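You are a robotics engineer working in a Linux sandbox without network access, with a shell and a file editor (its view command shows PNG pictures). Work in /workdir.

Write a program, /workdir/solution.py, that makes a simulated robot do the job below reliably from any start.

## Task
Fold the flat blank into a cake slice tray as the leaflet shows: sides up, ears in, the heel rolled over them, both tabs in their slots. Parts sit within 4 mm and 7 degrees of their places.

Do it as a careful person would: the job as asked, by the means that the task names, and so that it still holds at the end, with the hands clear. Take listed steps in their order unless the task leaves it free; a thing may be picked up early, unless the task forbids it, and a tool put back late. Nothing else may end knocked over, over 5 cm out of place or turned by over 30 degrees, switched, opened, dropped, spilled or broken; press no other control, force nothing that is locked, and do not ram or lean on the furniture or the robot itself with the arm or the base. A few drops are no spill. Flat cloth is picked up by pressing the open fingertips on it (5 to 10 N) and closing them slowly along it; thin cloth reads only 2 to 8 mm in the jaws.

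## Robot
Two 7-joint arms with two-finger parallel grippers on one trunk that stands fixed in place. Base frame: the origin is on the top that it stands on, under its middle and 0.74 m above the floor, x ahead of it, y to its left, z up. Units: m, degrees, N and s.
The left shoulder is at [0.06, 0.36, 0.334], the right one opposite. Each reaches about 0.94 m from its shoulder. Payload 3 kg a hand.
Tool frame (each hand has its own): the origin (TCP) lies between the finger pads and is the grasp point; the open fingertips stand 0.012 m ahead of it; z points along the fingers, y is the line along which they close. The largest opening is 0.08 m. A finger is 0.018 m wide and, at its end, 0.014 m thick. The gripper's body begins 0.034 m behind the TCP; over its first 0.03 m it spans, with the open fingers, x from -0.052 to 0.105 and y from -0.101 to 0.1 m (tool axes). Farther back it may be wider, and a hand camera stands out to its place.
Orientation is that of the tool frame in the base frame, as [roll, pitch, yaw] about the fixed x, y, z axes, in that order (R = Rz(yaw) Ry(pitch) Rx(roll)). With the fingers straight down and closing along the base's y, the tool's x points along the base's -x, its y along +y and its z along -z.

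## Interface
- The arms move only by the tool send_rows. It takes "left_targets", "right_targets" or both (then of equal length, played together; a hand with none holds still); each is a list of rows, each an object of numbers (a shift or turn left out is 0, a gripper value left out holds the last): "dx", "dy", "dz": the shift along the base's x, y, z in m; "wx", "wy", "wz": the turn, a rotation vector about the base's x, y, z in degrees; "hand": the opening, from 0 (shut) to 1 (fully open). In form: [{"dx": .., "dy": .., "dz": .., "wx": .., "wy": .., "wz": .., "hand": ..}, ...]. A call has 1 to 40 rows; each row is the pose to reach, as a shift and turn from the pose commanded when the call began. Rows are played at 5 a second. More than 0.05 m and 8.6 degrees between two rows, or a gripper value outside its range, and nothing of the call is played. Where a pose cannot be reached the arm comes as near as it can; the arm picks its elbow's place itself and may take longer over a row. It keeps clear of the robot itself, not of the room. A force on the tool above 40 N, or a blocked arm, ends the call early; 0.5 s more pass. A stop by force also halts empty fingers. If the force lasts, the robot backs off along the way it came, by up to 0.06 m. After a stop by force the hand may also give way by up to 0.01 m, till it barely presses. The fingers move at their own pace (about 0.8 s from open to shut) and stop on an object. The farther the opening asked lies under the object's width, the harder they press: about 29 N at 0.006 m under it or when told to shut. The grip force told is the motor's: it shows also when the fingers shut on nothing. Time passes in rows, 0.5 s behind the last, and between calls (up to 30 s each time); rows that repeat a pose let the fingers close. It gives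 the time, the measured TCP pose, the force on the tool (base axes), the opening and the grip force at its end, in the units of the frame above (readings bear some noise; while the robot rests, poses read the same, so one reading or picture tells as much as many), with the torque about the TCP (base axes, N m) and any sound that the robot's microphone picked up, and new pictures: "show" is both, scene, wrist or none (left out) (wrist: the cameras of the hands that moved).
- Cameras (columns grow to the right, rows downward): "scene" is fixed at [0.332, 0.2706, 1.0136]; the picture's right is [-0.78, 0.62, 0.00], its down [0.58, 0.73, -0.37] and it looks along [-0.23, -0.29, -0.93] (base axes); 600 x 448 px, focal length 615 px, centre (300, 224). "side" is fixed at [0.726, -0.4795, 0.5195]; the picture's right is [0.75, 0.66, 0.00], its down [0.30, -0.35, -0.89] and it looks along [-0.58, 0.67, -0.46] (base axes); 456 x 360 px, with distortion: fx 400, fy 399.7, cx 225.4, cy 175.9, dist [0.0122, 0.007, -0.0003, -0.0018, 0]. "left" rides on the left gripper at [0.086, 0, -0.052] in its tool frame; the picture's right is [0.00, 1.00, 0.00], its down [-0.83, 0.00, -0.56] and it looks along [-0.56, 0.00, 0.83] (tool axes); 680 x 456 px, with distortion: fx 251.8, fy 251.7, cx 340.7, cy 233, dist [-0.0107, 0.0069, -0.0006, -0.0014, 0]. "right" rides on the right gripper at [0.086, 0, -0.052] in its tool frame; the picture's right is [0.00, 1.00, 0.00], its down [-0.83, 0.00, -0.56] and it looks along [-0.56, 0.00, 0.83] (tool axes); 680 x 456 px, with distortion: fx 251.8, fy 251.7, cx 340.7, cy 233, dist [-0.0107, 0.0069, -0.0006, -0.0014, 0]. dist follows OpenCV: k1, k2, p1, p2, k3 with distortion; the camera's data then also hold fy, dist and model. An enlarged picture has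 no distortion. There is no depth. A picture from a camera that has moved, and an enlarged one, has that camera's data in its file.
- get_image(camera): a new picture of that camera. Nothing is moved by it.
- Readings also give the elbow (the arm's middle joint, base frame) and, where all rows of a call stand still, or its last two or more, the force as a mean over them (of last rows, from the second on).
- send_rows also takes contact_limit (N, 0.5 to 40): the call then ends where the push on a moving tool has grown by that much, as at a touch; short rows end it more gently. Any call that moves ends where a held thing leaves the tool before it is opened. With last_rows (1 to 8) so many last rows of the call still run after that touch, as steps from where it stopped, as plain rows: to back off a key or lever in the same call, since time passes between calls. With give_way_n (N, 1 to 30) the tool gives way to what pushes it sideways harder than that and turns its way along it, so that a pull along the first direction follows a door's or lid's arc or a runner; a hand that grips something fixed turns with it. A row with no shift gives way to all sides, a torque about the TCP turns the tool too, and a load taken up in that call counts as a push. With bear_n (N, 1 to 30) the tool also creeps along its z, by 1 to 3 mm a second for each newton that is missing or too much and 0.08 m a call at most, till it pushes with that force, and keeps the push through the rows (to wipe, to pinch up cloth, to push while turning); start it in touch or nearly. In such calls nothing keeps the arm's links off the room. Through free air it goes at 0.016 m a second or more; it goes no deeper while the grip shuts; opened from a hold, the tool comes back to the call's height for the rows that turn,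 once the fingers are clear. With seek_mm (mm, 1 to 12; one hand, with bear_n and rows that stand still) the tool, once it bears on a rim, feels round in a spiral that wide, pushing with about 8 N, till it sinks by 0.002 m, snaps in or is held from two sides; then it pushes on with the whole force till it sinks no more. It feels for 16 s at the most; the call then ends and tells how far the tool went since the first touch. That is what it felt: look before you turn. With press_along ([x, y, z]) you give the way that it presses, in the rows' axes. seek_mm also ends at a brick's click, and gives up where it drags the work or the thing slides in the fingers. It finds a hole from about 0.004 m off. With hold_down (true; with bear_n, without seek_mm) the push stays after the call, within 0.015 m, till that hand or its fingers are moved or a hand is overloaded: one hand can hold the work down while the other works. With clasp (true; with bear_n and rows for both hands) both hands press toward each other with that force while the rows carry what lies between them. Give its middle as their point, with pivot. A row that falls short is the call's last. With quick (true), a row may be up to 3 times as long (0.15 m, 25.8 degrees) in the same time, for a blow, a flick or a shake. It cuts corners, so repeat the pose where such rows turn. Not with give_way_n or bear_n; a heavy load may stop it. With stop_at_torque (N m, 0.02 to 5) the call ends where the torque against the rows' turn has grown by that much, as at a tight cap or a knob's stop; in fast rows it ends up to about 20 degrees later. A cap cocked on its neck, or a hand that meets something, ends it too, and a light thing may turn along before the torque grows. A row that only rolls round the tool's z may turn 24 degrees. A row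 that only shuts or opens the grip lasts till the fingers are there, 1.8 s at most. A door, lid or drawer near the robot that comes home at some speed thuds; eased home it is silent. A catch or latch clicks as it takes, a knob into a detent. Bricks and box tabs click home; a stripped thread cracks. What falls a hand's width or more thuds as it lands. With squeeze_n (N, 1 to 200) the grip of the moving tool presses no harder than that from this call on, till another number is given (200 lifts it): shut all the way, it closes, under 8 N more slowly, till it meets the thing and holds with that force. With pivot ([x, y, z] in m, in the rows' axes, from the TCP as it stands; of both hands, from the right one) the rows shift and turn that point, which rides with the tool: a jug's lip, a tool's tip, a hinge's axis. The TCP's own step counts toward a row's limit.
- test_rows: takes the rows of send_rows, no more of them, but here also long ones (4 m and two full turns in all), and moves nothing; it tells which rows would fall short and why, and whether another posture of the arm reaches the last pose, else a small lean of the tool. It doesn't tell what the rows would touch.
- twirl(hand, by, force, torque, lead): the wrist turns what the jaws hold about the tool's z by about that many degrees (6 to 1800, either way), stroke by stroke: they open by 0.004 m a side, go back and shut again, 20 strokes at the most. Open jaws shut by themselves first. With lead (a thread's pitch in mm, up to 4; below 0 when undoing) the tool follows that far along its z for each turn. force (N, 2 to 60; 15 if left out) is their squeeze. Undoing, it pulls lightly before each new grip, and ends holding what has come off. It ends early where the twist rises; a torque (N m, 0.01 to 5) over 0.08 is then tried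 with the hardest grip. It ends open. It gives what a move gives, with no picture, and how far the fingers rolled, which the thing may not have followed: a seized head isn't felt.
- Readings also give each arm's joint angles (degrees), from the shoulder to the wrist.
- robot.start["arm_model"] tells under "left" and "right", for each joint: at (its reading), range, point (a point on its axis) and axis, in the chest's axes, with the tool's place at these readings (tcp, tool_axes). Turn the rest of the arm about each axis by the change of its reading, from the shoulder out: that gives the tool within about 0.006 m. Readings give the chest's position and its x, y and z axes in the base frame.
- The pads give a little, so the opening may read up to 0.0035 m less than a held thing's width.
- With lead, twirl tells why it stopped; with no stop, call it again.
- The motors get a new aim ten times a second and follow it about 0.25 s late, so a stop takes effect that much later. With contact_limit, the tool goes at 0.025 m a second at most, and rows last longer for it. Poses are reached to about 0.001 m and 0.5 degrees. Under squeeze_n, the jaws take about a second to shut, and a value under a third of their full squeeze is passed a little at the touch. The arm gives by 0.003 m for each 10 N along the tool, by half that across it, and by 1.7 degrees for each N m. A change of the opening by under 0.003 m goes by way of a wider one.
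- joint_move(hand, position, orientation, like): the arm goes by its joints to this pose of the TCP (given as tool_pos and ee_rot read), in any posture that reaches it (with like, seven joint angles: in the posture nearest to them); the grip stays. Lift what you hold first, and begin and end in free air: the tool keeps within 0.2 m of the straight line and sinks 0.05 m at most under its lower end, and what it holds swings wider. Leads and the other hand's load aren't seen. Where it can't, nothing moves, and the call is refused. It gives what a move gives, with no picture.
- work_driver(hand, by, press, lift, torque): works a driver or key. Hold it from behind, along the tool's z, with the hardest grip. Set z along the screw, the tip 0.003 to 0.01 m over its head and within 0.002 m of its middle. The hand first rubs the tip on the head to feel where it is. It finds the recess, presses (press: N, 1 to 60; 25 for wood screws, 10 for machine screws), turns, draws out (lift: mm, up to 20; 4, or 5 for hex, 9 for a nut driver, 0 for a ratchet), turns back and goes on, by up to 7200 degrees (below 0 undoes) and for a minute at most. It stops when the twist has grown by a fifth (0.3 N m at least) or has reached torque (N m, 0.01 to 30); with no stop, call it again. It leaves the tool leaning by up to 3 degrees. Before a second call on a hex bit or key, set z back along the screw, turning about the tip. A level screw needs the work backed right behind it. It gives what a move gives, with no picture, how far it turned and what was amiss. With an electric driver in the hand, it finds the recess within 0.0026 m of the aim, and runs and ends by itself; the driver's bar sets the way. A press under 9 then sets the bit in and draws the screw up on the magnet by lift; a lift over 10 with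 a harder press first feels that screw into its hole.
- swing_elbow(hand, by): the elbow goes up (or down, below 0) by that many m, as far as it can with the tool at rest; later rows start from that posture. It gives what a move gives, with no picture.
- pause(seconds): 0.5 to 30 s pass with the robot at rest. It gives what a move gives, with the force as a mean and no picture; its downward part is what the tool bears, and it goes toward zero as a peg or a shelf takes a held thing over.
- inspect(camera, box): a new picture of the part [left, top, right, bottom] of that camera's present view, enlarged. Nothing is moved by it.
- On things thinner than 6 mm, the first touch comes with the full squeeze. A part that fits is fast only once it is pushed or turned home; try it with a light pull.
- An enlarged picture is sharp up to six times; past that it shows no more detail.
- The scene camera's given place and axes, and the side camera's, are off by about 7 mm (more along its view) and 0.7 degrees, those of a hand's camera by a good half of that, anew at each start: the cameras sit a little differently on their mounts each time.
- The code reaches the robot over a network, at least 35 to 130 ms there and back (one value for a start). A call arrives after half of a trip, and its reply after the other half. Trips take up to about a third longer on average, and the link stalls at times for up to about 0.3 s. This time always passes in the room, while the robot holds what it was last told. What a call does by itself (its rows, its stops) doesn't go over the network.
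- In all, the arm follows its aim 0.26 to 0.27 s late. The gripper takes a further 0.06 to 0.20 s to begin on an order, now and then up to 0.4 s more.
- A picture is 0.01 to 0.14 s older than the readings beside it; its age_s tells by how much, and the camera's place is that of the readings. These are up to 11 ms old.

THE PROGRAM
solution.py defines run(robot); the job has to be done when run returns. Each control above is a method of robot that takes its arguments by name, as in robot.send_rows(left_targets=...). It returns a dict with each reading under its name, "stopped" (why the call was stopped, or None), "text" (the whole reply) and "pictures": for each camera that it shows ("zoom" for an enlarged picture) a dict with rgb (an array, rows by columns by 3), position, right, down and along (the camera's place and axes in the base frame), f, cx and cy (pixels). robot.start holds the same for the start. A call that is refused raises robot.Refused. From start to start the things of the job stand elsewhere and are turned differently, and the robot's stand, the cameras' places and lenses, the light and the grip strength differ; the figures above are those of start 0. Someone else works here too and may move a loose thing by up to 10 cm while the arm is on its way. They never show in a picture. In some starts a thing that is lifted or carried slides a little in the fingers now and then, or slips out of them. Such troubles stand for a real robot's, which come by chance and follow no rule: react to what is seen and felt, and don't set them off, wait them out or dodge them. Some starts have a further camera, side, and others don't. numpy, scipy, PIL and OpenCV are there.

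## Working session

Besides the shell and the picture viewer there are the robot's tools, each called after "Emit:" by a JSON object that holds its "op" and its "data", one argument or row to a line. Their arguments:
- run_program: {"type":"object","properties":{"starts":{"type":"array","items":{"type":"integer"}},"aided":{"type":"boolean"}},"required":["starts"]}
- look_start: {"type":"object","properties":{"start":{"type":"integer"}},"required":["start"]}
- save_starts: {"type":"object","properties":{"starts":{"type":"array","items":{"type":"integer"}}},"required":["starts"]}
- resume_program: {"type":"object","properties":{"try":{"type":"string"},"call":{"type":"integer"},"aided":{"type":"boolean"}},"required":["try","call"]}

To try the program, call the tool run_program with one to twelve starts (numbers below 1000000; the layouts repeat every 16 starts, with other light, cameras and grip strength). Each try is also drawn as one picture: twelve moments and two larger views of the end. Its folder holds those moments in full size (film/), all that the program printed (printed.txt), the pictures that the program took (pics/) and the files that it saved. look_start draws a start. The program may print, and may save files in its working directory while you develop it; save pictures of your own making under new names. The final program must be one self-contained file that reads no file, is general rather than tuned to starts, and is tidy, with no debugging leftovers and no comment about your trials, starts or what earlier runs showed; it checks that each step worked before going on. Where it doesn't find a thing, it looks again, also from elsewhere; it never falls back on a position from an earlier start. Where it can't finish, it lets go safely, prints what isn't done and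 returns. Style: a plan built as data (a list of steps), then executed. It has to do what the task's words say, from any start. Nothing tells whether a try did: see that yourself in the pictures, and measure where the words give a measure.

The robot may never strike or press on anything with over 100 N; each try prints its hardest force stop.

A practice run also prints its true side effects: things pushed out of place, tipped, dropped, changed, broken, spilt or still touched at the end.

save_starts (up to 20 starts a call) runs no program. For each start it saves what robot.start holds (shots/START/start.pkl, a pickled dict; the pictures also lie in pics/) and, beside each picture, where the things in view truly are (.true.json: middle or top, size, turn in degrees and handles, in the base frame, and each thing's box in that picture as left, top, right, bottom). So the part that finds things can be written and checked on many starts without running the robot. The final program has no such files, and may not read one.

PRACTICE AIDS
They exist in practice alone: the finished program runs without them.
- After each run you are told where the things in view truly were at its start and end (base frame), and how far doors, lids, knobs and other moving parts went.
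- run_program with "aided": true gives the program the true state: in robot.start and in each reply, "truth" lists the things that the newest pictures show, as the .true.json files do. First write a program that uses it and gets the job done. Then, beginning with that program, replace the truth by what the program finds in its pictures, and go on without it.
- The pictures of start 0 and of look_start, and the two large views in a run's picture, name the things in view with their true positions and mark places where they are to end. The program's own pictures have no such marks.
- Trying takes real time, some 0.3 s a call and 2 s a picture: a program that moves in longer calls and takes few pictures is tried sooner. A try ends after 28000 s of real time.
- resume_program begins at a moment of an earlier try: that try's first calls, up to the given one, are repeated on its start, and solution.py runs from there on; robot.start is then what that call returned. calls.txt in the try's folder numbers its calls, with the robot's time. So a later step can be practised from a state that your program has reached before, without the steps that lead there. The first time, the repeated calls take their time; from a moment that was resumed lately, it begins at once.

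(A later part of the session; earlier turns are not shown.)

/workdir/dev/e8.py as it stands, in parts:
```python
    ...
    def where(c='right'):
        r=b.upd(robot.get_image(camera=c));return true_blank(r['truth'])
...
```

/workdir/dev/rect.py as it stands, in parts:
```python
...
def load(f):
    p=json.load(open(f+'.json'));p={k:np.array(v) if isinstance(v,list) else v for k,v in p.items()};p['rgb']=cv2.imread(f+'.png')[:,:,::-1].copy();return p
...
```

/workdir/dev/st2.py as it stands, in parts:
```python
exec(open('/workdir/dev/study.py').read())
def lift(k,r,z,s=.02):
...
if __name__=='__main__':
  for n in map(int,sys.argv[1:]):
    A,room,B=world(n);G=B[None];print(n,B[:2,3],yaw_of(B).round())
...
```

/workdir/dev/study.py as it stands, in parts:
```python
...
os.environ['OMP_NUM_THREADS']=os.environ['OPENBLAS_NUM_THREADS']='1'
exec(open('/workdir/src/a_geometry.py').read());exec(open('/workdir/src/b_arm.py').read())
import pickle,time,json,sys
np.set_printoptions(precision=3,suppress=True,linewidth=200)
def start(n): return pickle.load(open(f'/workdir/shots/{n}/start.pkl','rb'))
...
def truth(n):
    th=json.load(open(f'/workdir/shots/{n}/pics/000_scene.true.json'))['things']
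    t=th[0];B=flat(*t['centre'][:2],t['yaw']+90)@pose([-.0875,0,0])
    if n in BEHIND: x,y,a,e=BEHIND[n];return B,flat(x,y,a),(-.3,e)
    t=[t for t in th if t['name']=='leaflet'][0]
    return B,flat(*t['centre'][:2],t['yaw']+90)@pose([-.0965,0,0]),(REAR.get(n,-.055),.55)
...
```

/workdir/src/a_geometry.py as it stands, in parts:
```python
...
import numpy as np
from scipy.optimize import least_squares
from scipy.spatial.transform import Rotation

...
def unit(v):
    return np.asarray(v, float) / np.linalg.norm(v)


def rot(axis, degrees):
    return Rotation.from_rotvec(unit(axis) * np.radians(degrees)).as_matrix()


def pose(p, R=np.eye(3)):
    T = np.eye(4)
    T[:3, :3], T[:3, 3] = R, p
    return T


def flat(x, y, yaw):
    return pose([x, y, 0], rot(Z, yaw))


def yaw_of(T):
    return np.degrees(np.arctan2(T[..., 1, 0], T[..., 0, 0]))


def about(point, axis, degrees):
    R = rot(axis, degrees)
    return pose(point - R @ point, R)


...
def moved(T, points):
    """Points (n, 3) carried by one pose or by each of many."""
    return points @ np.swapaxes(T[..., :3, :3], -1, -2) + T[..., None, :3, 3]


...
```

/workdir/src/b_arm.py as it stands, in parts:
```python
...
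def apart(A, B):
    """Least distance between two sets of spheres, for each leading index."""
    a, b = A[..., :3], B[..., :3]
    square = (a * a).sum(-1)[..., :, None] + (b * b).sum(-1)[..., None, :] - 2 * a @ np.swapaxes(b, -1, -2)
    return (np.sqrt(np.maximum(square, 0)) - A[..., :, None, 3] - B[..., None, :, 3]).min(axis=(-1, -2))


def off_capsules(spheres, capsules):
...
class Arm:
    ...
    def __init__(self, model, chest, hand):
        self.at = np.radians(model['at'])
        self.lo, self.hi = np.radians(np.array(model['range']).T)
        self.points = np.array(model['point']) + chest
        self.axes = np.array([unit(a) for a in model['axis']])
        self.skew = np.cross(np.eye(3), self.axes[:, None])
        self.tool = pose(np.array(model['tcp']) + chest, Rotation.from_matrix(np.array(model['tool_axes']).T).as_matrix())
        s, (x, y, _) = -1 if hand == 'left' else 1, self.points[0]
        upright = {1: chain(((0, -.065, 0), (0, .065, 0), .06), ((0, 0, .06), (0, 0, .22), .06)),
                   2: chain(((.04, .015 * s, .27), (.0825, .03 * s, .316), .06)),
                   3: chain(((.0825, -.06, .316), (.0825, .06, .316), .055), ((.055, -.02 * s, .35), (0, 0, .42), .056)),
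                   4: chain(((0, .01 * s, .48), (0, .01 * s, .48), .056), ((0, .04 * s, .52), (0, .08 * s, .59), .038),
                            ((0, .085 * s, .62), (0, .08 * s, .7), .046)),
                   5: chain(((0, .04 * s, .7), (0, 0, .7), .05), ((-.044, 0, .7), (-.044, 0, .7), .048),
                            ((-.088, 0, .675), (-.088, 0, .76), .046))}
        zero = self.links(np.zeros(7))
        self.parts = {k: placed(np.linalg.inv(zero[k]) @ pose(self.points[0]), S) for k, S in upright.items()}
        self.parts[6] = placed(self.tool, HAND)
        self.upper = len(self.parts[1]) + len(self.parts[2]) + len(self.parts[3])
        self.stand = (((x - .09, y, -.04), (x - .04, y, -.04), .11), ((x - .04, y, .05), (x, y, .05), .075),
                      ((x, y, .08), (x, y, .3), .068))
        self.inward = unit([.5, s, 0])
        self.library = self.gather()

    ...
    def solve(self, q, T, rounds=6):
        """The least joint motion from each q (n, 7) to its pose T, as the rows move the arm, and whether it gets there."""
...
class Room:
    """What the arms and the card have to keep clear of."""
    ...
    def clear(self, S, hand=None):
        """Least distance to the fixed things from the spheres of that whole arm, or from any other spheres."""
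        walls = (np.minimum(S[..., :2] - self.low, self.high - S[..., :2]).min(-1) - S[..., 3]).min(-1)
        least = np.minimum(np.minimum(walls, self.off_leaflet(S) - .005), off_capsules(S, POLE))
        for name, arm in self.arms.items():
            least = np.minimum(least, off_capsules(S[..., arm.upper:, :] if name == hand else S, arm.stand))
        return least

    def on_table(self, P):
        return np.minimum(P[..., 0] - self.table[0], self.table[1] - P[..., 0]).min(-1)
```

```bash
cd /workdir
for r in runs/0*; do echo -n "$(basename $r):$(ls $r/pics/*.png 2>/dev/null| wc -l) "; done; echo; ls runs/00[2-5]*/pics | grep png | tr '\n' ' '; cat runs/038_start12/pics/*right.json | head -c 700; python3 - <<'E'
import json
for t in json.load(open('/workdir/shots/1/pics/000_scene.true.json'))['things']:print(t)
E
grep -m3 -r "inner wall" runs/*/printed.txt | cut -c1-1200 | head -5
```

```text
002_start14:10 003_start10:14 004_start10:14 005_start10:14 006_start10:14 007_start12:14 008_start12:19 009_start12:22 010_start10:4 011_start10:10 012_start12:6 013_start12:6 014_start12:7 015_start12:30 016_start12:24 017_start12:21 018_start12:18 019_start12:6 020_start12:2 021_start12:8 022_start12:9 023_start12:18 024_start12:18 025_start12:18 026_start12:13 027_start12:12 028_start12:15 029_start12:15 030_start12:18 031_start12:11 032_start12:13 033_start12:16 034_start12:13 035_start12:16 036_start12:12 037_start12:14 038_start12:13 
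000_left.png 000_right.png 000_scene.png 000_side.png 001_zoom.png 002_zoom.png 003_zoom.png 004_zoom.png 005_zoom.png 006_zoom.png 000_left.png 000_right.png 000_scene.png 000_side.png 003_right.png 004_zoom.png 005_zoom.png 006_zoom.png 007_zoom.png 008_zoom.png 009_zoom.png 011_zoom.png 012_zoom.png 013_zoom.png 000_left.png 000_right.png 000_scene.png 000_side.png 005_zoom.png 008_zoom.png 010_right.png 012_right.png 014_right.png 016_right.png 019_right.png 020_zoom.png 022_right.png 024_right.png 000_left.png 000_right.png 000_scene.png 000_side.png 006_zoom.png 008_right.png 011_right.png 013_right.png 015_right.png 017_right.png 020_right.png 021_zoom.png 023_right.png 025_right.png {"position": [0.3635, 0.0051, 0.0941], "right": [-0.3401, -0.9404, 0.0006], "down": [-0.7798, 0.2824, 0.5587], "along": [-0.5255, 0.1895, -0.8294], "f": 251.8, "cx": 340.7, "cy": 233.0, "fy": 251.7, "dist": [-0.0107, 0.0069, -0.0006, -0.0014, 0], "model": "radial", "age_s": 0.045}{"position": [0.3634, 0.0051, 0.0941], "right": [-0.3401, -0.9404, 0.0004], "down": [-0.7799, 0.2823, 0.5587], "along": [-0.5255, 0.1896, -0.8294], "f": 251.8, "cx": 340.7, "cy": 233.0, "fy": 251.7, "dist": [-0.0107, 0.0069, -0.0006, -0.0014, 0], "model": "radial", "age_s": 0.045}{"position": [0.3638, 0.0039, 0.0931], "right": [-0.34, -0.9403, -0.0106], "down": [-0.7793, 0.2754, 0.5629], "along": [-0.5264, 0.1997, -{'name': 'cake slice blank', 'centre': [0.17, -0.008, 0.001], 'size': [0.112, 0.175, 0.002], 'yaw': 9.0, 'tilt': 0, 'foot_top_z': [0.0, 0.002], 'box': [247, 215, 314, 327]}
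{'name': 'leaflet', 'centre': [0.437, 0.021, 0.133], 'size': [0.42, 0.193, 0.265], 'yaw': -75.0, 'tilt': 0, 'foot_top_z': [0.0, 0.265], 'box': [0, 15, 198, 359]}
{'name': 'cake slice blank right ear', 'centre': [0.275, -0.091, 0.001], 'handles': [[0.278, -0.107, 0.001]], 'moves': 'turns', 'axis': [-0.9, -0.44, 0.0], 'pivot': [0.266, -0.07, 0.001], 'now': -0.0, 'shut_open': [107.0, 0.0], 'box': [213, 188, 248, 216]}
{'name': 'cake slice blank right side', 'centre': [0.226, 0.011, 0.001], 'moves': 'turns', 'axis': [0.44, -0.9, 0.0], 'pivot': [0.199, -0.002, 0.001], 'now': -0.0, 'shut_open': [90.0, 0.0], 'box': [210, 216, 249, 327]}
runs/002_start14/printed.txt:[{'name': 'cake slice blank', 'centre': [0.076, -0.194, 0.001], 'size': [0.112, 0.175, 0.002], 'yaw': 124.0, 'tilt': 0, 'foot_top_z': [0.0, 0.002]}, {'name': 'leaflet', 'centre': [0.409, 0.026, 0.133], 'size': [0.42, 0.193, 0.265], 'yaw': -81.0, 'tilt': 0, 'foot_top_z': [0.0, 0.265]}, {'name': 'cake slice blank left ear', 'centre': [0.208, -0.213, 0.001], 'handles': [[0.22, -0.197, 0.001]], 'moves': 'turns', 'axis': [0.29, -0.96, 0.0], 'pivot': [0.187, -0.221, 0.001], 'now': -0.0, 'shut_open': [107.0, 0.0]}, {'name': 'letter e block', 'centre': [0.11, -0.61, 0.012], 'size': [0.017, 0.028, 0.023], 'yaw': -80.0, 'tilt': 0, 'foot_top_z': [0.0, 0.023]}, {'name': 'cake slice blank inner wall', 'centre': [0.225, -0.092, 0.001], 'handles': [[0.245, -0.079, 0.001]], 'moves': 'turns', 'axis': [0.56, -0.83, 0.0], 'pivot': [0.202, -0.108, 0.001], 'now': -0.0, 'shut_open': [90.0, 0.0]}, {'name': 'cake slice blank left side', 'centre': [0.1, -0.247, 0.001], 'moves': 'turns', 'axis': [-0.96, -0.29, 0.0], 'pivot': [0.092, -0.218, 0.001], 'now': -0.0, 'shut_open': [90.0, 0.0]}, {'name': 'cake slice blank wall top', 'centre': [0.2, -0.109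, 0.001], 'moves': 'turns', 'axi
runs/004_start10/printed.txt:[8]  ['base [0.203, 0.061, 0.001] yaw -150.0 tilt 0', 'heel wall=0.0', 'inner wall=0.0', 'left ear=0.5', 'left side=-0.0', 'right ear=0.0', 'right side=0.1', 'wall top=0.0']
runs/004_start10/printed.txt:[10]  ['base [0.203, 0.061, 0.001] yaw -150.0 tilt 0', 'heel wall=0.0', 'inner wall=0.0', 'left ear=0.5', 'left side=-0.0', 'right ear=0.0', 'right side=0.1', 'wall top=0.0']
runs/004_start10/printed.txt:[12]  ['base [0.203, 0.061, 0.001] yaw -150.0 tilt 0', 'heel wall=0.0', 'inner wall=0.0', 'left ear=0.5', 'left side=-0.0', 'right ear=0.0', 'right side=0.1', 'wall top=0.0']
```

```bash
cd /workdir && python3 dev/m.py 003 5 380 0:10 && python3 - <<'E'
import json,ast,numpy as np
s=open('/workdir/runs/002_start14/printed.txt').readline()
L=ast.literal_eval(s)
t=L[0];a=np.radians(t['yaw']+90);R=np.array([[np.cos(a),-np.sin(a)],[np.sin(a),np.cos(a)]]);O=np.array(t['centre'][:2])-R@[.0875,0]
for t in L:
    if 'pivot' in t: print(t['name'][17:],*[(k,np.round((np.array(np.ravel(t[k]))[:2]-O)@R*1000,1)) for k in('centre','pivot','handles') if k in t],np.round(np.array(t['axis'][:2])@R,2))
E
```

```text
/workdir/runs/003_start10 ['003_right.png', '004_zoom.png', '005_zoom.png', '006_zoom.png', '007_zoom.png', '008_zoom.png', '009_zoom.png', '011_zoom.png', '012_zoom.png', '013_zoom.png']
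left ear ('centre', array([-11.3,  89.6])) ('pivot', array([10.6, 84.5])) ('handles', array([-30.2,  83. ])) [0.3  0.96]
inner wall ('centre', array([-93.1,  -1.2])) ('pivot', array([-65. ,  -0.8])) ('handles', array([-116.9,   -0.8])) [-0.  1.]
left side ('centre', array([97.2, 57.4])) ('pivot', array([87.7, 28.8])) [ 0.96 -0.3 ]
wall top ('centre', array([-62.8,  -1.1])) ('pivot', array([-60.6,  -1.4])) [-0.  1.]
heel wall ('centre', array([-30.4,  -1.3])) ('pivot', array([-1. , -0.6])) [-0.  1.]
```

View /workdir/view/a.png

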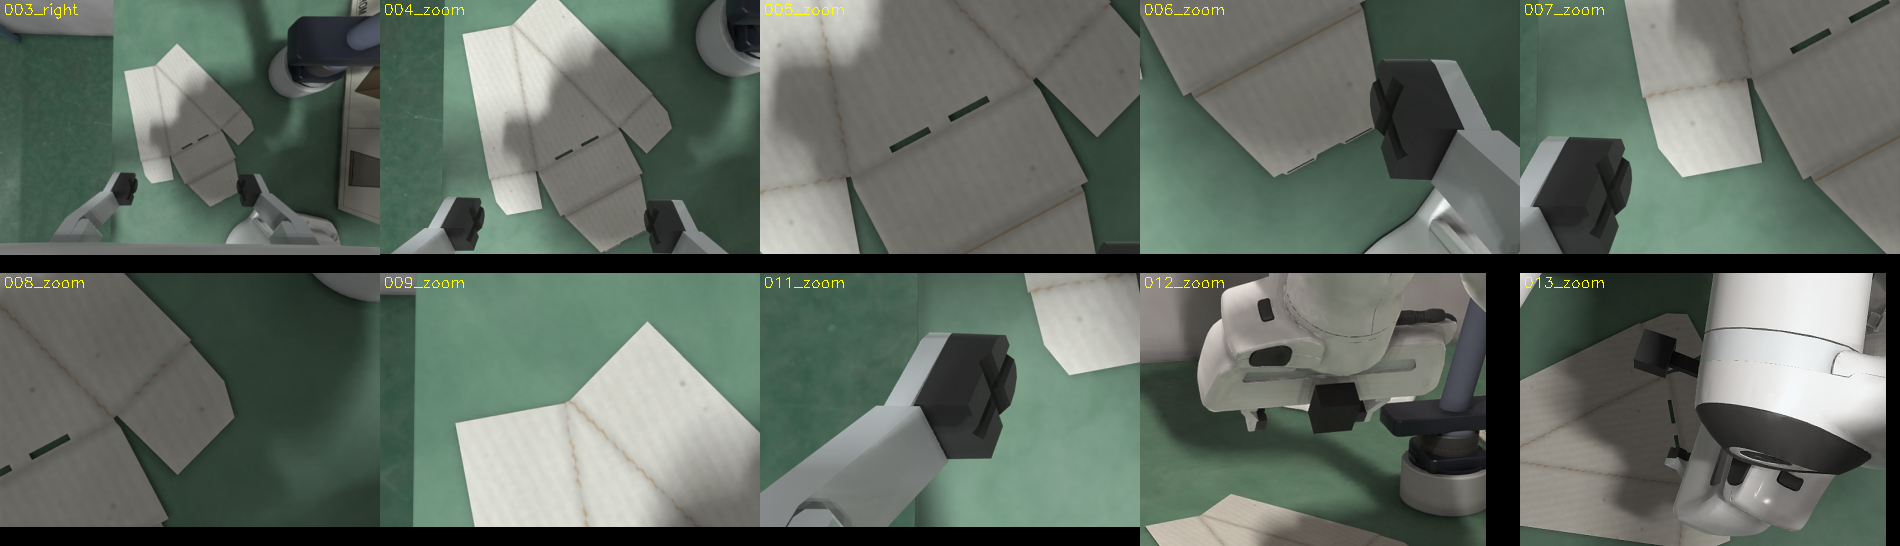

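```bash
cd /workdir && cat > /tmp/g.py <<'E'
import cv2,numpy as np,glob
fs=[f'shots/{i}/pics/000_scene.png' for i in (0,2,6,11)]+[f'shots/{i}/pics/000_side.png' for i in (1,13)]+[sorted(glob.glob(f'runs/{r}*/pics/*_{c}.png'))[k] for r,c,k in(('025','left',-1),('030','right',3),('030','right',-2),('034','right',3),('037','right',-1),('038','right',-1))]
ims=[]
for f in fs:
    im=cv2.imread(f).astype(np.float32);b,g,r=cv2.split(cv2.GaussianBlur(im,(0,0),1))
    c=(g-r)/(g+r+20)
    v=cv2.applyColorMap(np.clip((c+.1)/.35*255,0,255).astype(np.uint8),cv2.COLORMAP_JET)
    ims.append(np.vstack([cv2.resize(im.astype(np.uint8),(320,220)),cv2.resize(v,(320,220))]))
cv2.imwrite('view/a.png',np.vstack([np.hstack(ims[:6]),np.hstack(ims[6:])]))
E
python3 /tmp/g.py
```

```text
(no output)
```

View /workdir/view/a.png

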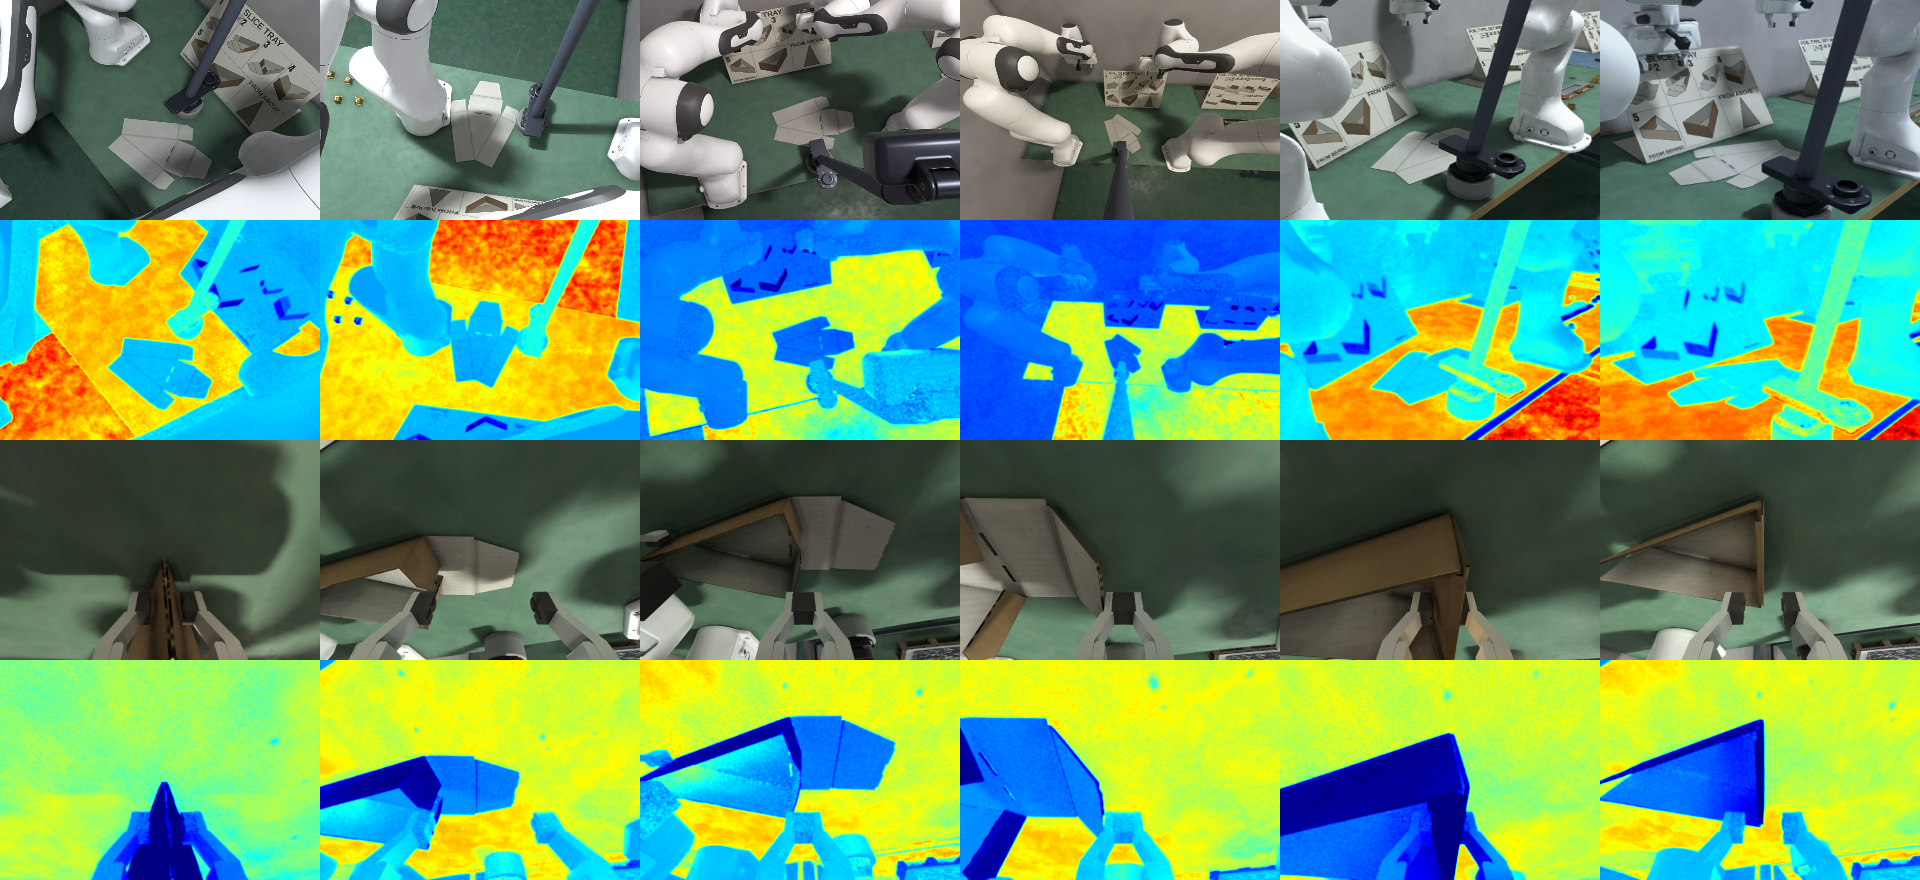

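```bash
cd /workdir && cat > src/c_card.py <<'E'

# ---------------------------------------------------------------- the card

LENGTH, HALF, WALL, THICK = .175, .056, .06, .002
SLANT = np.degrees(np.arctan2(HALF, LENGTH))
FLAP = .124                                         # from the heel crease to the ends of the tabs
FOLDS = ('left side', 'right side', 'left ear', 'right ear', 'heel wall', 'wall top', 'inner wall')
FOLDED = np.array([90, 90, 90 + SLANT, 90 + SLANT, 90, 90, 90])


def side_frame(k):
    """At the heel's left (k = 1) or right corner: x along the side's crease to the tip, k times y outward."""
    return flat(0, k * HALF, -k * SLANT)


def cut_panels():
    """The panels of the flat blank: outline, the panel it hangs on, and its crease (a point, an axis)."""
    def outline(points, T=np.eye(4), k=1):
        return moved(T, np.c_[points, np.full(len(points), THICK / 2)] * [1, k, 1])

    def mirrored(*points):
        return outline(list(points) + [(u, -v) for u, v in points[::-1]])

    side = [(0, 0), (np.hypot(LENGTH, HALF), 0), (np.hypot(LENGTH, HALF), WALL), (0, WALL)]
    ear = [(0, .003), (0, .059), (-.026, .059), (-.045, .046), (-.045, .003)]
    panels = [(outline([(0, HALF), (LENGTH, 0), (0, -HALF)]), None, None, None)]
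    panels += [(outline(side, side_frame(k), k), 0, [0, k * HALF], k * side_frame(k)[:3, 0]) for k in (1, -1)]
    panels += [(outline(ear, side_frame(k), k), i, [0, k * HALF], side_frame(k)[:3, 1]) for i, k in ((1, 1), (2, -1))]
    panels += [(mirrored((0, HALF), (-WALL, HALF)), 0, [0, 0], Y),
               (mirrored((-WALL, .053), (-.065, .053)), 5, [-WALL, 0], Y),
               (mirrored((-.065, .0515), (-.1215, .036), (-FLAP, .028)), 6, [-.065, 0], Y)]
    return panels


def rim(outline, spacing):
    """Points round a flat convex outline, and at each the direction that points out of it."""
    points, outward = [], []
    for a, b in zip(outline, np.roll(outline, -1, axis=0)):
        n = int(np.linalg.norm(b - a) / spacing)
        out = unit(np.cross(b - a, np.cross(b - a, outline.mean(axis=0) - a)))
        points += [a + (b - a) * (i + .5) / n for i in range(n)]
        outward += [out] * n
    return np.reshape(points, (-1, 3)), np.reshape(outward, (-1, 3))


PANELS = cut_panels()


class Card:
    """The card's place (x, y, yaw) and the angles of its folds."""

    def __init__(self, place, folds=(0,) * 7):
        self.state = np.r_[place, folds].astype(float)

    @property
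    def frame(self):
        return flat(*self.state[:3])

    @property
    def folds(self):
        return self.state[3:]

    def put(self, T):
        self.state[:3] = T[0, 3], T[1, 3], yaw_of(T)

    def panels(self, T=None):
        """The pose of each panel."""
        poses = [self.frame if T is None else T]
        for (_, parent, point, axis), angle in zip(PANELS[1:], self.folds):
            poses.append(poses[parent] @ about(np.r_[point, THICK / 2], axis, angle))
        return np.array(poses)

    def rims(self, spacing):
        """Points round all panels and their outward directions, in the blank's frame."""
        parts = [(T, *rim(panel[0], spacing)) for T, panel in zip(self.panels(np.eye(4)), PANELS)]
        return np.vstack([moved(T, P) for T, P, _ in parts]), np.vstack([N @ T[:3, :3].T for T, _, N in parts])

E
cat > src/d_vision.py <<'E'

# ---------------------------------------------------------------- seeing

class View:
    """A picture, with a map of where it shows the green top; mount is the error of its camera's given place."""

    def __init__(self, picture, mount):
        self.picture, self.mount = picture, mount
        self.camera = pose(picture['position'], np.array([picture[k] for k in ('right', 'down', 'along')]).T)
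        self.rgb = np.asarray(picture['rgb'], np.float32)
        r, g, _ = cv2.split(cv2.GaussianBlur(self.rgb, (0, 0), 1))
        hue = (g - r) / (g + r + 20)
        top = np.median(hue[hue > .07]) if np.mean(hue > .07) > .02 else .2
        self.green = np.clip((hue - top) / .07 + 1.45, 0, 1).astype(np.float32)

    def project(self, P, mount=None):
        """Pixels of the points P; far outside the picture for points that it can't show."""
        mount, p = self.mount if mount is None else mount, self.picture
        C = self.camera @ pose(mount[:3], Rotation.from_rotvec(mount[3:], degrees=True).as_matrix())
        d = (P - C[:3, 3]) @ C[:3, :3]
        x, y = (np.clip(d[..., i] / np.maximum(d[..., 2], 1e-4), -2.5, 2.5) for i in (0, 1))
        k1, k2, p1, p2, k3 = p['dist'] if p.get('dist') is not None else np.zeros(5)
        r = np.minimum(x * x + y * y, 3.5)
        k = 1 + r * (k1 + r * (k2 + r * k3))
        x, y = x * k + 2 * p1 * x * y + p2 * (r + 2 * x * x), y * k + p1 * (r + 2 * y * y) + 2 * p2 * x * y
        return np.stack([p['cx'] - .5 + p['f'] * x, p['cy'] - .5 + (p.get('fy') or p['f']) * y], axis=-1)

    def shows(self, px, border=0):
        return ((px > border) & (px < np.array(self.green.shape[::-1]) - 1 - border)).all(axis=-1)

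    def green_at(self, P):
        """1 where the points P lie on green, 0 where on something else, NaN outside the picture."""
        px = self.project(P)
        shown = self.shows(px)
        i = np.where(shown[..., None], px + .5, 0).astype(int)
        return np.where(shown, self.green[i[..., 1], i[..., 0]], np.nan)

    def silhouette(self, card):
        """Points of the card that lie on its outline in this picture: panel, place in the flat blank, outward normal."""
        mask, poses, found = np.zeros(np.multiply(self.green.shape, 4), np.uint8), card.panels(), []
        faces = np.array([[0, 0, THICK / 2], [0, 0, -THICK / 2]])
        for i, (T, (outline, *_)) in enumerate(zip(poses, PANELS)):
            P, out = rim(outline, .004)
            corners = self.project(moved(T, np.vstack([P + f for f in faces] + [outline + f for f in faces])))
            cv2.fillConvexPoly(mask, cv2.convexHull(np.int32(corners * 4 + 2)), 1)
            for f in faces:
                px = self.project(moved(T, P + f))
                along = self.project(moved(T, P + f + 1e-4 * np.cross(out, Z))) - px
                normal = along[:, ::-1] * [1, -1] / (np.linalg.norm(along, axis=1, keepdims=True) + 1e-9)
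                found += [np.c_[np.full(len(P), i), P + f, px, sign * normal] for sign in (1, -1)]
        found = np.vstack(found)
        found = found[self.shows(found[:, 4:6], 8)]
        for step, covered in ((.6, 0), (2.5, 0), (5, 0), (-1, 1)):
            i = np.int32((found[:, 4:6] + step * found[:, 6:]) * 4 + 2)
            found = found[mask[i[:, 1], i[:, 0]] == covered]
        return found[:, 0].astype(int), found[:, 1:4], found[:, 6:]

    def edges(self, px, normal, reach):
        """From each pixel along its normal, the nearest step from something else out to green: how far, or NaN."""
        def sample(image, offsets):
            at = (px[:, None] + offsets[..., None] * normal[:, None]).astype(np.float32)
            return cv2.remap(image, at[..., 0], at[..., 1], cv2.INTER_LINEAR, borderMode=cv2.BORDER_REPLICATE)

        steps = np.arange(-reach - 2, reach + 2.1, .5)
        g = sample(self.green, steps)
        rising = (g[:, 4:-5] < .5) & (g[:, 5:-4] >= .5) & (g[:, :-9] < .3) & (g[:, 9:] > .7)
        rough = steps[4:-5][np.where(rising, np.abs(steps[4:-5]), np.inf).argmin(axis=1)] + .25
        colour = sample(self.rgb, rough[:, None] + np.arange(-2.5, 2.6, .5))
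        change = colour[:, -1] - colour[:, 0]
        share = ((colour - colour[:, :1]) @ change[..., None])[..., 0] / ((change ** 2).sum(-1)[:, None] + 1e-6)
        fine = rough + 2.75 - .5 * np.clip(share, 0, 1).sum(axis=1)
        return np.where(rising.any(axis=1), np.where(np.abs(fine - rough) < 1.2, fine, rough), np.nan)


def search(view, rims, places, width):
    """Of the places (x, y, yaw), where a thing with these rims best shows against the green: place and score."""
    P, out = rims

    def scores(places, width):
        c, s = np.cos(np.radians(places[:, 2:])), np.sin(np.radians(places[:, 2:]))
        inside, outside = (view.green_at(np.stack(np.broadcast_arrays(
            places[:, :1] + c * Q[:, 0] - s * Q[:, 1], places[:, 1:2] + s * Q[:, 0] + c * Q[:, 1], Q[:, 2]), axis=-1))
            for Q in (P - width * out, P + width * out))
        return np.nan_to_num(outside * (1 - inside)).mean(axis=1) - np.nan_to_num(inside).mean(axis=1) / 2

    rough = np.concatenate([scores(part, width) for part in np.array_split(places, len(places) // 5000 + 1)])
    near = grid(np.linspace(-1, 1, 7) * width, np.linspace(-1, 1, 7) * width, np.linspace(-4, 4, 7))
    places = (places[np.argsort(-rough)[:30], None] + near).reshape(-1, 3)
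    fine = scores(places, width / 2) + scores(places, width / 4)
    return places[fine.argmax()], fine.max() / 2


def grid(*ranges):
    return np.stack(np.meshgrid(*ranges, indexing='ij'), axis=-1).reshape(-1, len(ranges))


def fit(views, card, doubt, mounts=(), reaches=(14, 7, 3, 2)):
    """Fits the card's state (doubt: how far each entry may be off) and the listed mounts to the outlines in the views.

    Gives the card, what doubt is left, and the length of outline that agrees, in m, for each panel.
    """
    guess = np.r_[card.state, np.zeros(6 * len(mounts))]
    scale = np.r_[doubt, np.tile([.004] * 3 + [.4] * 3, len(mounts))]
    x = (np.r_[(card.state, *mounts)] - guess) / scale

    def unpack(x):
        state = guess + x * scale
        return Card(state[:3], state[3:10]), {id(m): part for m, part in zip(mounts, state[10:].reshape(-1, 6))}

    def pixels(view, poses, fitted, panel, P):
        return view.project(moved(poses[panel], P[:, None])[:, 0], fitted.get(id(view.mount)))

    def misses(x):
        card, fitted = unpack(x)
        poses = card.panels()
        return np.concatenate([((pixels(view, poses, fitted, panel, P) - aim) * normal).sum(axis=1)
                               for view, panel, P, normal, aim in matches])

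    for reach in reaches:
        card, matches = unpack(x)[0], []
        for view in views:
            panel, P, normal = view.silhouette(card)
            if len(P):
                px = pixels(view, card.panels(), {}, panel, P)
                off = view.edges(px, normal, reach)
                matches.append((view, *(a[~np.isnan(off)] for a in (panel, P, normal, px + off[:, None] * normal))))
        if not matches:
            return card, np.array(doubt), np.zeros(len(PANELS))
        for _ in range(4):
            miss = misses(x)
            J = np.column_stack([(misses(x + step) - miss) / 1e-3 for step in 1e-3 * np.eye(len(x))])
            weight = .3 / (1 + (miss / (reach / 3)) ** 2)
            stiffness = J.T @ (weight[:, None] * J) + np.eye(len(x))
            x = x - np.linalg.solve(stiffness, J.T @ (weight * miss) + x)
        for mount in mounts:
            mount[:] = unpack(x)[1][id(mount)]
    agrees = np.concatenate([match[1] for match in matches])[np.abs(misses(x)) < 1.5]
    left = np.sqrt(np.diag(np.linalg.inv(stiffness))) * scale
    return unpack(x)[0], left[:10], .004 * np.bincount(agrees, minlength=len(PANELS))


def find_card(views, card):
    """Searches each view for the card, folded as it is believed to be: the best place and its score."""
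    places = grid(np.arange(-.08, .45, .014), np.arange(-.35, .35, .014), np.arange(0, 360, 6))
    P, out = card.rims(.03)
    middle = P.mean(axis=0) * [1, 1, 0]
    place, score = max((search(view, (P - middle, out), places, .012) for view in views), key=lambda found: found[1])
    T = flat(*place) @ pose(-middle)
    return np.array([T[0, 3], T[1, 3], place[2]]), score


def find_leaflet(views):
    """The pose of the middle of the leaflet's front edge, x pointing behind it, and how well it shows."""
    half, _, _, lean = Room.LEAFLET
    up = np.array([np.sin(lean), 0, np.cos(lean)])
    P = np.array([y * Y for y in np.linspace(.01 - half, half - .01, 24)] +
                 [k * half * Y + h * up for k in (1, -1) for h in np.linspace(.01, .07, 6)])
    out = np.array([-X] * 24 + [Y] * 6 + [-Y] * 6)
    places = np.r_[grid(np.arange(.2, .6, .014), np.arange(-.35, .35, .014), np.arange(-32, 33, 4)),
                   grid(np.arange(-.3, -.03, .014), np.arange(-.35, .35, .014), np.arange(148, 213, 4))]
    place, score = max((search(view, (P, out), places, .012) for view in views), key=lambda found: found[1])
    return flat(*place), score

E
cat > dev/v.py <<'E'
exec(open('/workdir/dev/study.py').read());exec(open('/workdir/src/c_card.py').read());exec(open('/workdir/src/d_vision.py').read())
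import glob
def load(f):
    f=f.replace('.png','');p=json.load(open(f+'.json'));p['rgb']=cv2.imread(f+'.png')[:,:,::-1].copy();return p
def draw(view,card,k=1):
    im=cv2.resize(view.rgb[:,:,::-1].astype(np.uint8),None,fx=k,fy=k,interpolation=cv2.INTER_CUBIC)
    panel,P,n=view.silhouette(card)
    if len(P):
        px=view.project(moved(card.panels()[panel],P[:,None])[:,0]);off=view.edges(px,n,4)
        for p,o in zip(px,off): cv2.circle(im,tuple(np.int32((p+.5)*k*16-8)),20,(0,255,255) if abs(o)<1.5 else (0,0,255),-1,cv2.LINE_AA,4)
    return im
def sheet(ims,cols,W=640,name='a'):
    H=int(W*.7);o=[]
    for im in ims:
        k=min(W/im.shape[1],H/im.shape[0]);im=cv2.resize(im,None,fx=k,fy=k,interpolation=cv2.INTER_AREA);c=np.zeros((H,W,3),np.uint8);c[:im.shape[0],:im.shape[1]]=im[:H,:W];o.append(c)
    while len(o)%cols:o.append(o[0]*0)
    cv2.imwrite(f'/workdir/view/{name}.png',np.vstack([np.hstack(o[i:i+cols]) for i in range(0,len(o),cols)]))
E
cat > /tmp/t1.py <<'E'
exec(open('/workdir/dev/v.py').read())
for n in map(int,sys.argv[1:]):
    S=start(n);B,L,_=truth(n);t=time.time();o=[]
    for c in('scene','side'):
        if c not in S['pictures']:continue
        v=View(S['pictures'][c],np.zeros(6))
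        p,s=find_card([v],Card([0,0,0]));T,sl=find_leaflet([v])
        o.append(f"{c} card {s:.2f} d {(p[:2]-B[:2,3])*1000} {(p[2]-yaw_of(B)+180)%360-180:.0f} | leaf {sl:.2f} {(T-L)[:2,3]*1000} {(yaw_of(T)-yaw_of(L)+180)%360-180:.0f}")
    print(n,' || '.join(o),round(time.time()-t),flush=True)
E
sed -i 's/precision=3/precision=3/' dev/study.py; sed -i 's/^for n in map/np.set_printoptions(precision=0)\nfor n in map/' /tmp/t1.py
(python3 /tmp/t1.py 0 1 2 3 4 5 6 7 > /tmp/a1 2>&1 &  python3 /tmp/t1.py 8 9 10 11 12 13 14 15 > /tmp/a2 2>&1; wait); cat /tmp/a1 /tmp/a2
```

```text
0 scene card 0.32 d [ 1. -2.] 0 | leaf 0.65 [ 2. 52.] 2 || side card 0.21 d [-9.  0.] 0 | leaf 0.54 [460. -26.] -174 4
1 scene card 0.33 d [ 6. 15.] -0 | leaf 0.98 [ 6. 14.] -0 || side card 0.21 d [-3.  1.] 0 | leaf 0.72 [-4. -2.] -0 4
2 scene card 0.29 d [7. 2.] -0 | leaf 0.81 [ 6. -4.] -1 || side card 0.14 d [-1. -1.] -2 | leaf 0.59 [-440. -238.] 175 4
3 scene card 0.33 d [ 9. -7.] 1 | leaf 0.96 [ 8. -6.] 0 || side card 0.11 d [ 0. -4.] 0 | leaf 0.60 [-540. -242.] 171 3
4 scene card 0.27 d [12.  2.] -2 | leaf 0.87 [14. -1.] -2 || side card 0.09 d [ -17. -137.] 7 | leaf 0.53 [-640.  -23.] 158 3
5 scene card 0.30 d [-1. -6.] -1 | leaf 0.76 [ 0. -6.] -0 || side card 0.27 d [ -5. -10.] 0 | leaf 0.67 [ 2. 36.] -0 3
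6 scene card 0.27 d [ 8. 18.] 1 | leaf 0.82 [12. 19.] 0 || side card 0.29 d [  5. -18.] -0 | leaf 0.66 [4. 3.] 0 4
7 scene card 0.33 d [ 5. 11.] 0 | leaf 0.77 [ 4. 14.] -1 || side card 0.21 d [-1.  7.] 0 | leaf 0.79 [-2. 16.] 1 4
8 scene card 0.31 d [ 7. 12.] 0 | leaf 0.77 [6. 4.] 1 || side card 0.27 d [ 3. 10.] 0 | leaf 0.67 [ 476. -330.] -180 4
9 scene card 0.25 d [-17.  -6.] -1 | leaf 0.67 [-14.  -4.] -1 || side card 0.24 d [-0.  0.] -0 | leaf 0.67 [2. 4.] 0 4
10 scene card 0.29 d [-3. -7.] -0 | leaf 0.73 [-8. -4.] 1 || side card 0.24 d [5. 1.] -0 | leaf 0.66 [462. -78.] -176 4
11 scene card 0.20 d [-10.  -2.] -1 | leaf 0.68 [-11.  -6.] 0 || side card 0.25 d [ 0. -9.] 1 | leaf 0.75 [-3. -2.] 0 4
12 scene card 0.21 d [2. 4.] 1 | leaf 0.79 [2. 9.] 0 || side card 0.24 d [10.  8.] 1 | leaf 0.61 [14. 17.] 0 3
13 scene card 0.33 d [-7.  0.] -1 | leaf 0.90 [-6. -1.] 0 || side card 0.19 d [4. 4.] 1 | leaf 0.69 [2. 1.] 0 4
14 scene card 0.26 d [-9.  3.] 1 | leaf 0.92 [-10.   1.] 0 || side card 0.15 d [ 1. -6.] 0 | leaf 0.68 [ 2. -5.] -1 4
15 scene card 0.33 d [ 1. -5.] 1 | leaf 0.81 [-11. -24.] -2 || side card 0.24 d [11.  7.] 0 | leaf 0.53 [485. 308.] -179 3
```

```bash
cd /workdir && python3 - <<'E'
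s=open('src/d_vision.py').read()
a=s.index("def search(view, rims");b=s.index("def grid(")
s=s[:a]+'''def search(views, rims, places, width):
    """Of the places (x, y, yaw), where a thing with these rims best shows against the green: place and score."""
    P, out = rims

    def scores(places, width):
        c, s = np.cos(np.radians(places[:, 2:])), np.sin(np.radians(places[:, 2:]))
        sides = [np.stack(np.broadcast_arrays(places[:, :1] + c * Q[:, 0] - s * Q[:, 1],
                                              places[:, 1:2] + s * Q[:, 0] + c * Q[:, 1], Q[:, 2]), axis=-1)
                 for Q in (P - width * out, P + width * out)]
        inside, outside = (np.array([view.green_at(Q) for view in views]) for Q in sides)
        return np.nan_to_num(outside * (1 - inside)).max(axis=0).mean(axis=1) - np.nan_to_num(inside).max(axis=0).mean(axis=1)

    rough = np.concatenate([scores(part, width) for part in np.array_split(places, len(places) // 3000 + 1)])
    near = grid(np.linspace(-1, 1, 7) * width, np.linspace(-1, 1, 7) * width, np.linspace(-4, 4, 7))
    places = (places[np.argsort(-rough)[:30], None] + near).reshape(-1, 3)
    fine = (scores(places, width) + scores(places, width / 2) + scores(places, width / 4) / 2) / 2.5
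    return places[fine.argmax()], fine.max()


'''+s[b:]
s=s.replace("search(view, (P - middle, out), places, .012)","search([view], (P - middle, out), places, .012)")
a=s.index("    P = np.array([y * Y for y in np.linspace(.01 - half")
s=s[:a]+'''    P = np.array([y * Y for y in np.linspace(.02 - half, half - .02, 16)] +
                 [k * half * Y + h * up for k in (1, -1) for h in np.linspace(.02, .06, 8)])
    out = np.array([-X] * 16 + [Y] * 8 + [-Y] * 8)
    places = np.r_[grid(np.arange(.2, .6, .016), np.arange(-.35, .35, .016), np.arange(-32, 33, 4)),
                   grid(np.arange(-.3, -.03, .016), np.arange(-.35, .35, .016), np.arange(148, 213, 4))]
    place, score = search(views, (P, out), places, .016)
    return flat(*place), score

'''
s=s.replace('''def grid(*ranges):
    return np.stack(np.meshgrid(*ranges, indexing='ij'), axis=-1).reshape(-1, len(ranges))


''','')
open('src/d_vision.py','w').write(s)
s=open('src/a_geometry.py').read()
s=s.replace('''def flat(x, y, yaw):
    return pose([x, y, 0], rot(Z, yaw))
''','''def flat(x, y, yaw):
    """One pose on the table, or many."""
    T = np.zeros(np.shape(x) + (4, 4)) + np.eye(4)
    c, s = np.cos(np.radians(yaw)), np.sin(np.radians(yaw))
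    T[..., 0, 0], T[..., 0, 1], T[..., 1, 0], T[..., 1, 1], T[..., 0, 3], T[..., 1, 3] = c, -s, s, c, x, y
    return T


def grid(*ranges):
    return np.stack(np.meshgrid(*ranges, indexing='ij'), axis=-1).reshape(-1, len(ranges))
''').replace("from scipy.optimize import least_squares\n","from scipy.sparse import coo_matrix\nfrom scipy.sparse.csgraph import dijkstra\n")
open('src/a_geometry.py','w').write(s)
s=open('src/c_card.py').read()
s=s.replace('''        """Points round all panels and their outward directions, in the blank's frame."""''','''        """Points round the panels, but not on flat creases, and their outward directions, in the blank's frame."""''')
s=s.replace('''        return np.vstack([moved(T, P) for T, P, _ in parts]), np.vstack([N @ T[:3, :3].T for T, _, N in parts])''','''        P, out = np.vstack([moved(T, P) for T, P, _ in parts]), np.vstack([N @ T[:3, :3].T for T, _, N in parts])
        between = P[None] - P[:, None]
        facing = (out @ out.T < -.9) & (np.abs((between * out[:, None]).sum(-1)) < .012)
        free = ~(facing & (np.linalg.norm(between, axis=-1) < spacing)).any(axis=1)
        return P[free], out[free]''')
open('src/c_card.py','w').write(s)
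s=open('src/b_arm.py').read()
s=s.replace('''            least = np.minimum(least, off_capsules(S[..., arm.upper:, :] if name == hand else S, arm.stand))
''','''            least = np.minimum(least, off_capsules(S[..., arm.upper:, :] if name == hand else S, arm.stand))
            if name == hand:
                least = np.minimum(least, apart(S[..., :arm.upper, :], S[..., arm.wrist:, :]))
''').replace('''        self.upper = len(self.parts[1]) + len(self.parts[2]) + len(self.parts[3])
''','''        self.upper, self.wrist = (sum(len(self.parts[k]) for k in range(1, last)) for last in (3, 5))
''')
open('src/b_arm.py','w').write(s)
E
cat > /tmp/t1.py <<'E'
exec(open('/workdir/dev/v.py').read())
np.set_printoptions(precision=0)
for n in map(int,sys.argv[1:]):
    S=start(n);B,L,_=truth(n);t=time.time();o=[]
    V={c:View(p,np.zeros(6)) for c,p in S['pictures'].items()}
    for cs in(['scene'],['scene','side'],['scene','left','right']):
        T,sl=find_leaflet([V[c] for c in cs if c in V])
        o.append(f"leaf {sl:.2f} {(T-L)[:2,3]*1000} {(yaw_of(T)-yaw_of(L)+180)%360-180:.0f}")
    for c in('scene','side'):
        p,s=find_card([V[c]],Card([0,0,0]));o.append(f"{c} card {s:.2f} d {(p[:2]-B[:2,3])*1000} {(p[2]-yaw_of(B)+180)%360-180:.0f}")
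    print(n,' | '.join(o),round(time.time()-t),flush=True)
E
(python3 /tmp/t1.py 0 1 2 3 4 5 6 7 > /tmp/a1 2>&1 &  python3 /tmp/t1.py 8 9 10 11 12 13 14 15 > /tmp/a2 2>&1; wait); cat /tmp/a1 /tmp/a2
```

```text
0 leaf 0.61 [ 2. 53.] 2 | leaf 0.62 [-9. 48.] -3 | leaf 0.61 [ 2. 53.] 2 | scene card 0.96 d [ 1. -1.] 0 | side card 0.82 d [-9.  1.] 0 2
1 leaf 0.97 [ 6. 17.] -0 | leaf 0.97 [ 6. 17.] -0 | leaf 0.97 [ 6. 17.] -0 | scene card 0.95 d [ 7. 14.] -1 | side card 0.73 d [-3.  2.] 0 2
2 leaf 0.75 [ 5. -5.] 0 | leaf 0.71 [ 5. -5.] -1 | leaf 0.75 [ 5. -5.] 0 | scene card 0.90 d [8. 2.] -0 | side card 0.37 d [395. 108.] 110 2
3 leaf 0.98 [11. -6.] 0 | leaf 0.98 [11. -6.] 0 | leaf 0.98 [11. -6.] 0 | scene card 0.98 d [ 7. -7.] 1 | side card 0.43 d [ 1. -1.] 1 2
4 leaf 0.94 [16. -0.] -2 | leaf 0.94 [16. -0.] -2 | leaf 0.94 [16. -0.] -2 | scene card 0.89 d [13.  1.] -1 | side card 0.38 d [-101. -261.] 10 3
5 leaf 0.73 [ 1. -6.] -0 | leaf 0.73 [-4. -6.] 1 | leaf 0.73 [ 1. -6.] -0 | scene card 0.83 d [ 1. -5.] 0 | side card 0.79 d [-5. -9.] 0 2
6 leaf 0.92 [13. 19.] 0 | leaf 0.92 [13. 19.] 0 | leaf 0.97 [13. 14.] 0 | scene card 0.88 d [10. 19.] 0 | side card 0.89 d [  6. -17.] 0 3
7 leaf 0.85 [ 6. 12.] -1 | leaf 0.97 [ 6. 12.] -1 | leaf 0.85 [ 6. 12.] -1 | scene card 0.96 d [ 6. 12.] 1 | side card 0.76 d [-2. 10.] 0 2
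8 leaf 0.86 [5. 3.] 1 | leaf 0.87 [5. 3.] 1 | leaf 0.86 [5. 3.] 1 | scene card 0.95 d [ 5. 12.] 0 | side card 0.93 d [3. 8.] 0 2
9 leaf 0.82 [-15.  -6.] 0 | leaf 0.77 [  1. -12.] 2 | leaf 0.78 [-4. -6.] 2 | scene card 0.90 d [-17.  -6.] -1 | side card 0.90 d [-0.  0.] -0 2
10 leaf 0.68 [-8. -5.] 1 | leaf 0.67 [-8. -5.] 1 | leaf 0.68 [-8. -5.] 1 | scene card 0.93 d [-4. -7.] -0 | side card 0.89 d [ 4. -1.] -0 2
11 leaf 0.89 [-14.  -5.] 0 | leaf 0.91 [-3. -5.] 0 | leaf 0.97 [-3.  1.] 0 | scene card 0.78 d [-10.  -2.] -1 | side card 0.85 d [ 1. -9.] 0 3
12 leaf 0.93 [1. 7.] 0 | leaf 0.82 [12. 12.] -1 | leaf 0.97 [1. 7.] 0 | scene card 0.81 d [3. 5.] 1 | side card 0.80 d [13.  7.] 1 3
13 leaf 0.95 [-6. -2.] 0 | leaf 0.92 [4. 3.] -1 | leaf 0.92 [-1. -2.] 2 | scene card 0.97 d [-8. -1.] -1 | side card 0.64 d [3. 5.] 1 2
14 leaf 0.98 [-12.   2.] 0 | leaf 0.88 [-2.  7.] 0 | leaf 0.95 [-7.  2.] 2 | scene card 0.77 d [-10.   2.] 0 | side card 0.53 d [ 3. -1.] 1 3
15 leaf 0.84 [-11. -27.] -3 | leaf 0.79 [-11. -22.] -3 | leaf 0.84 [-11. -27.] -3 | scene card 0.97 d [ 1. -6.] 0 | side card 0.85 d [11.  9.] -1 2
```

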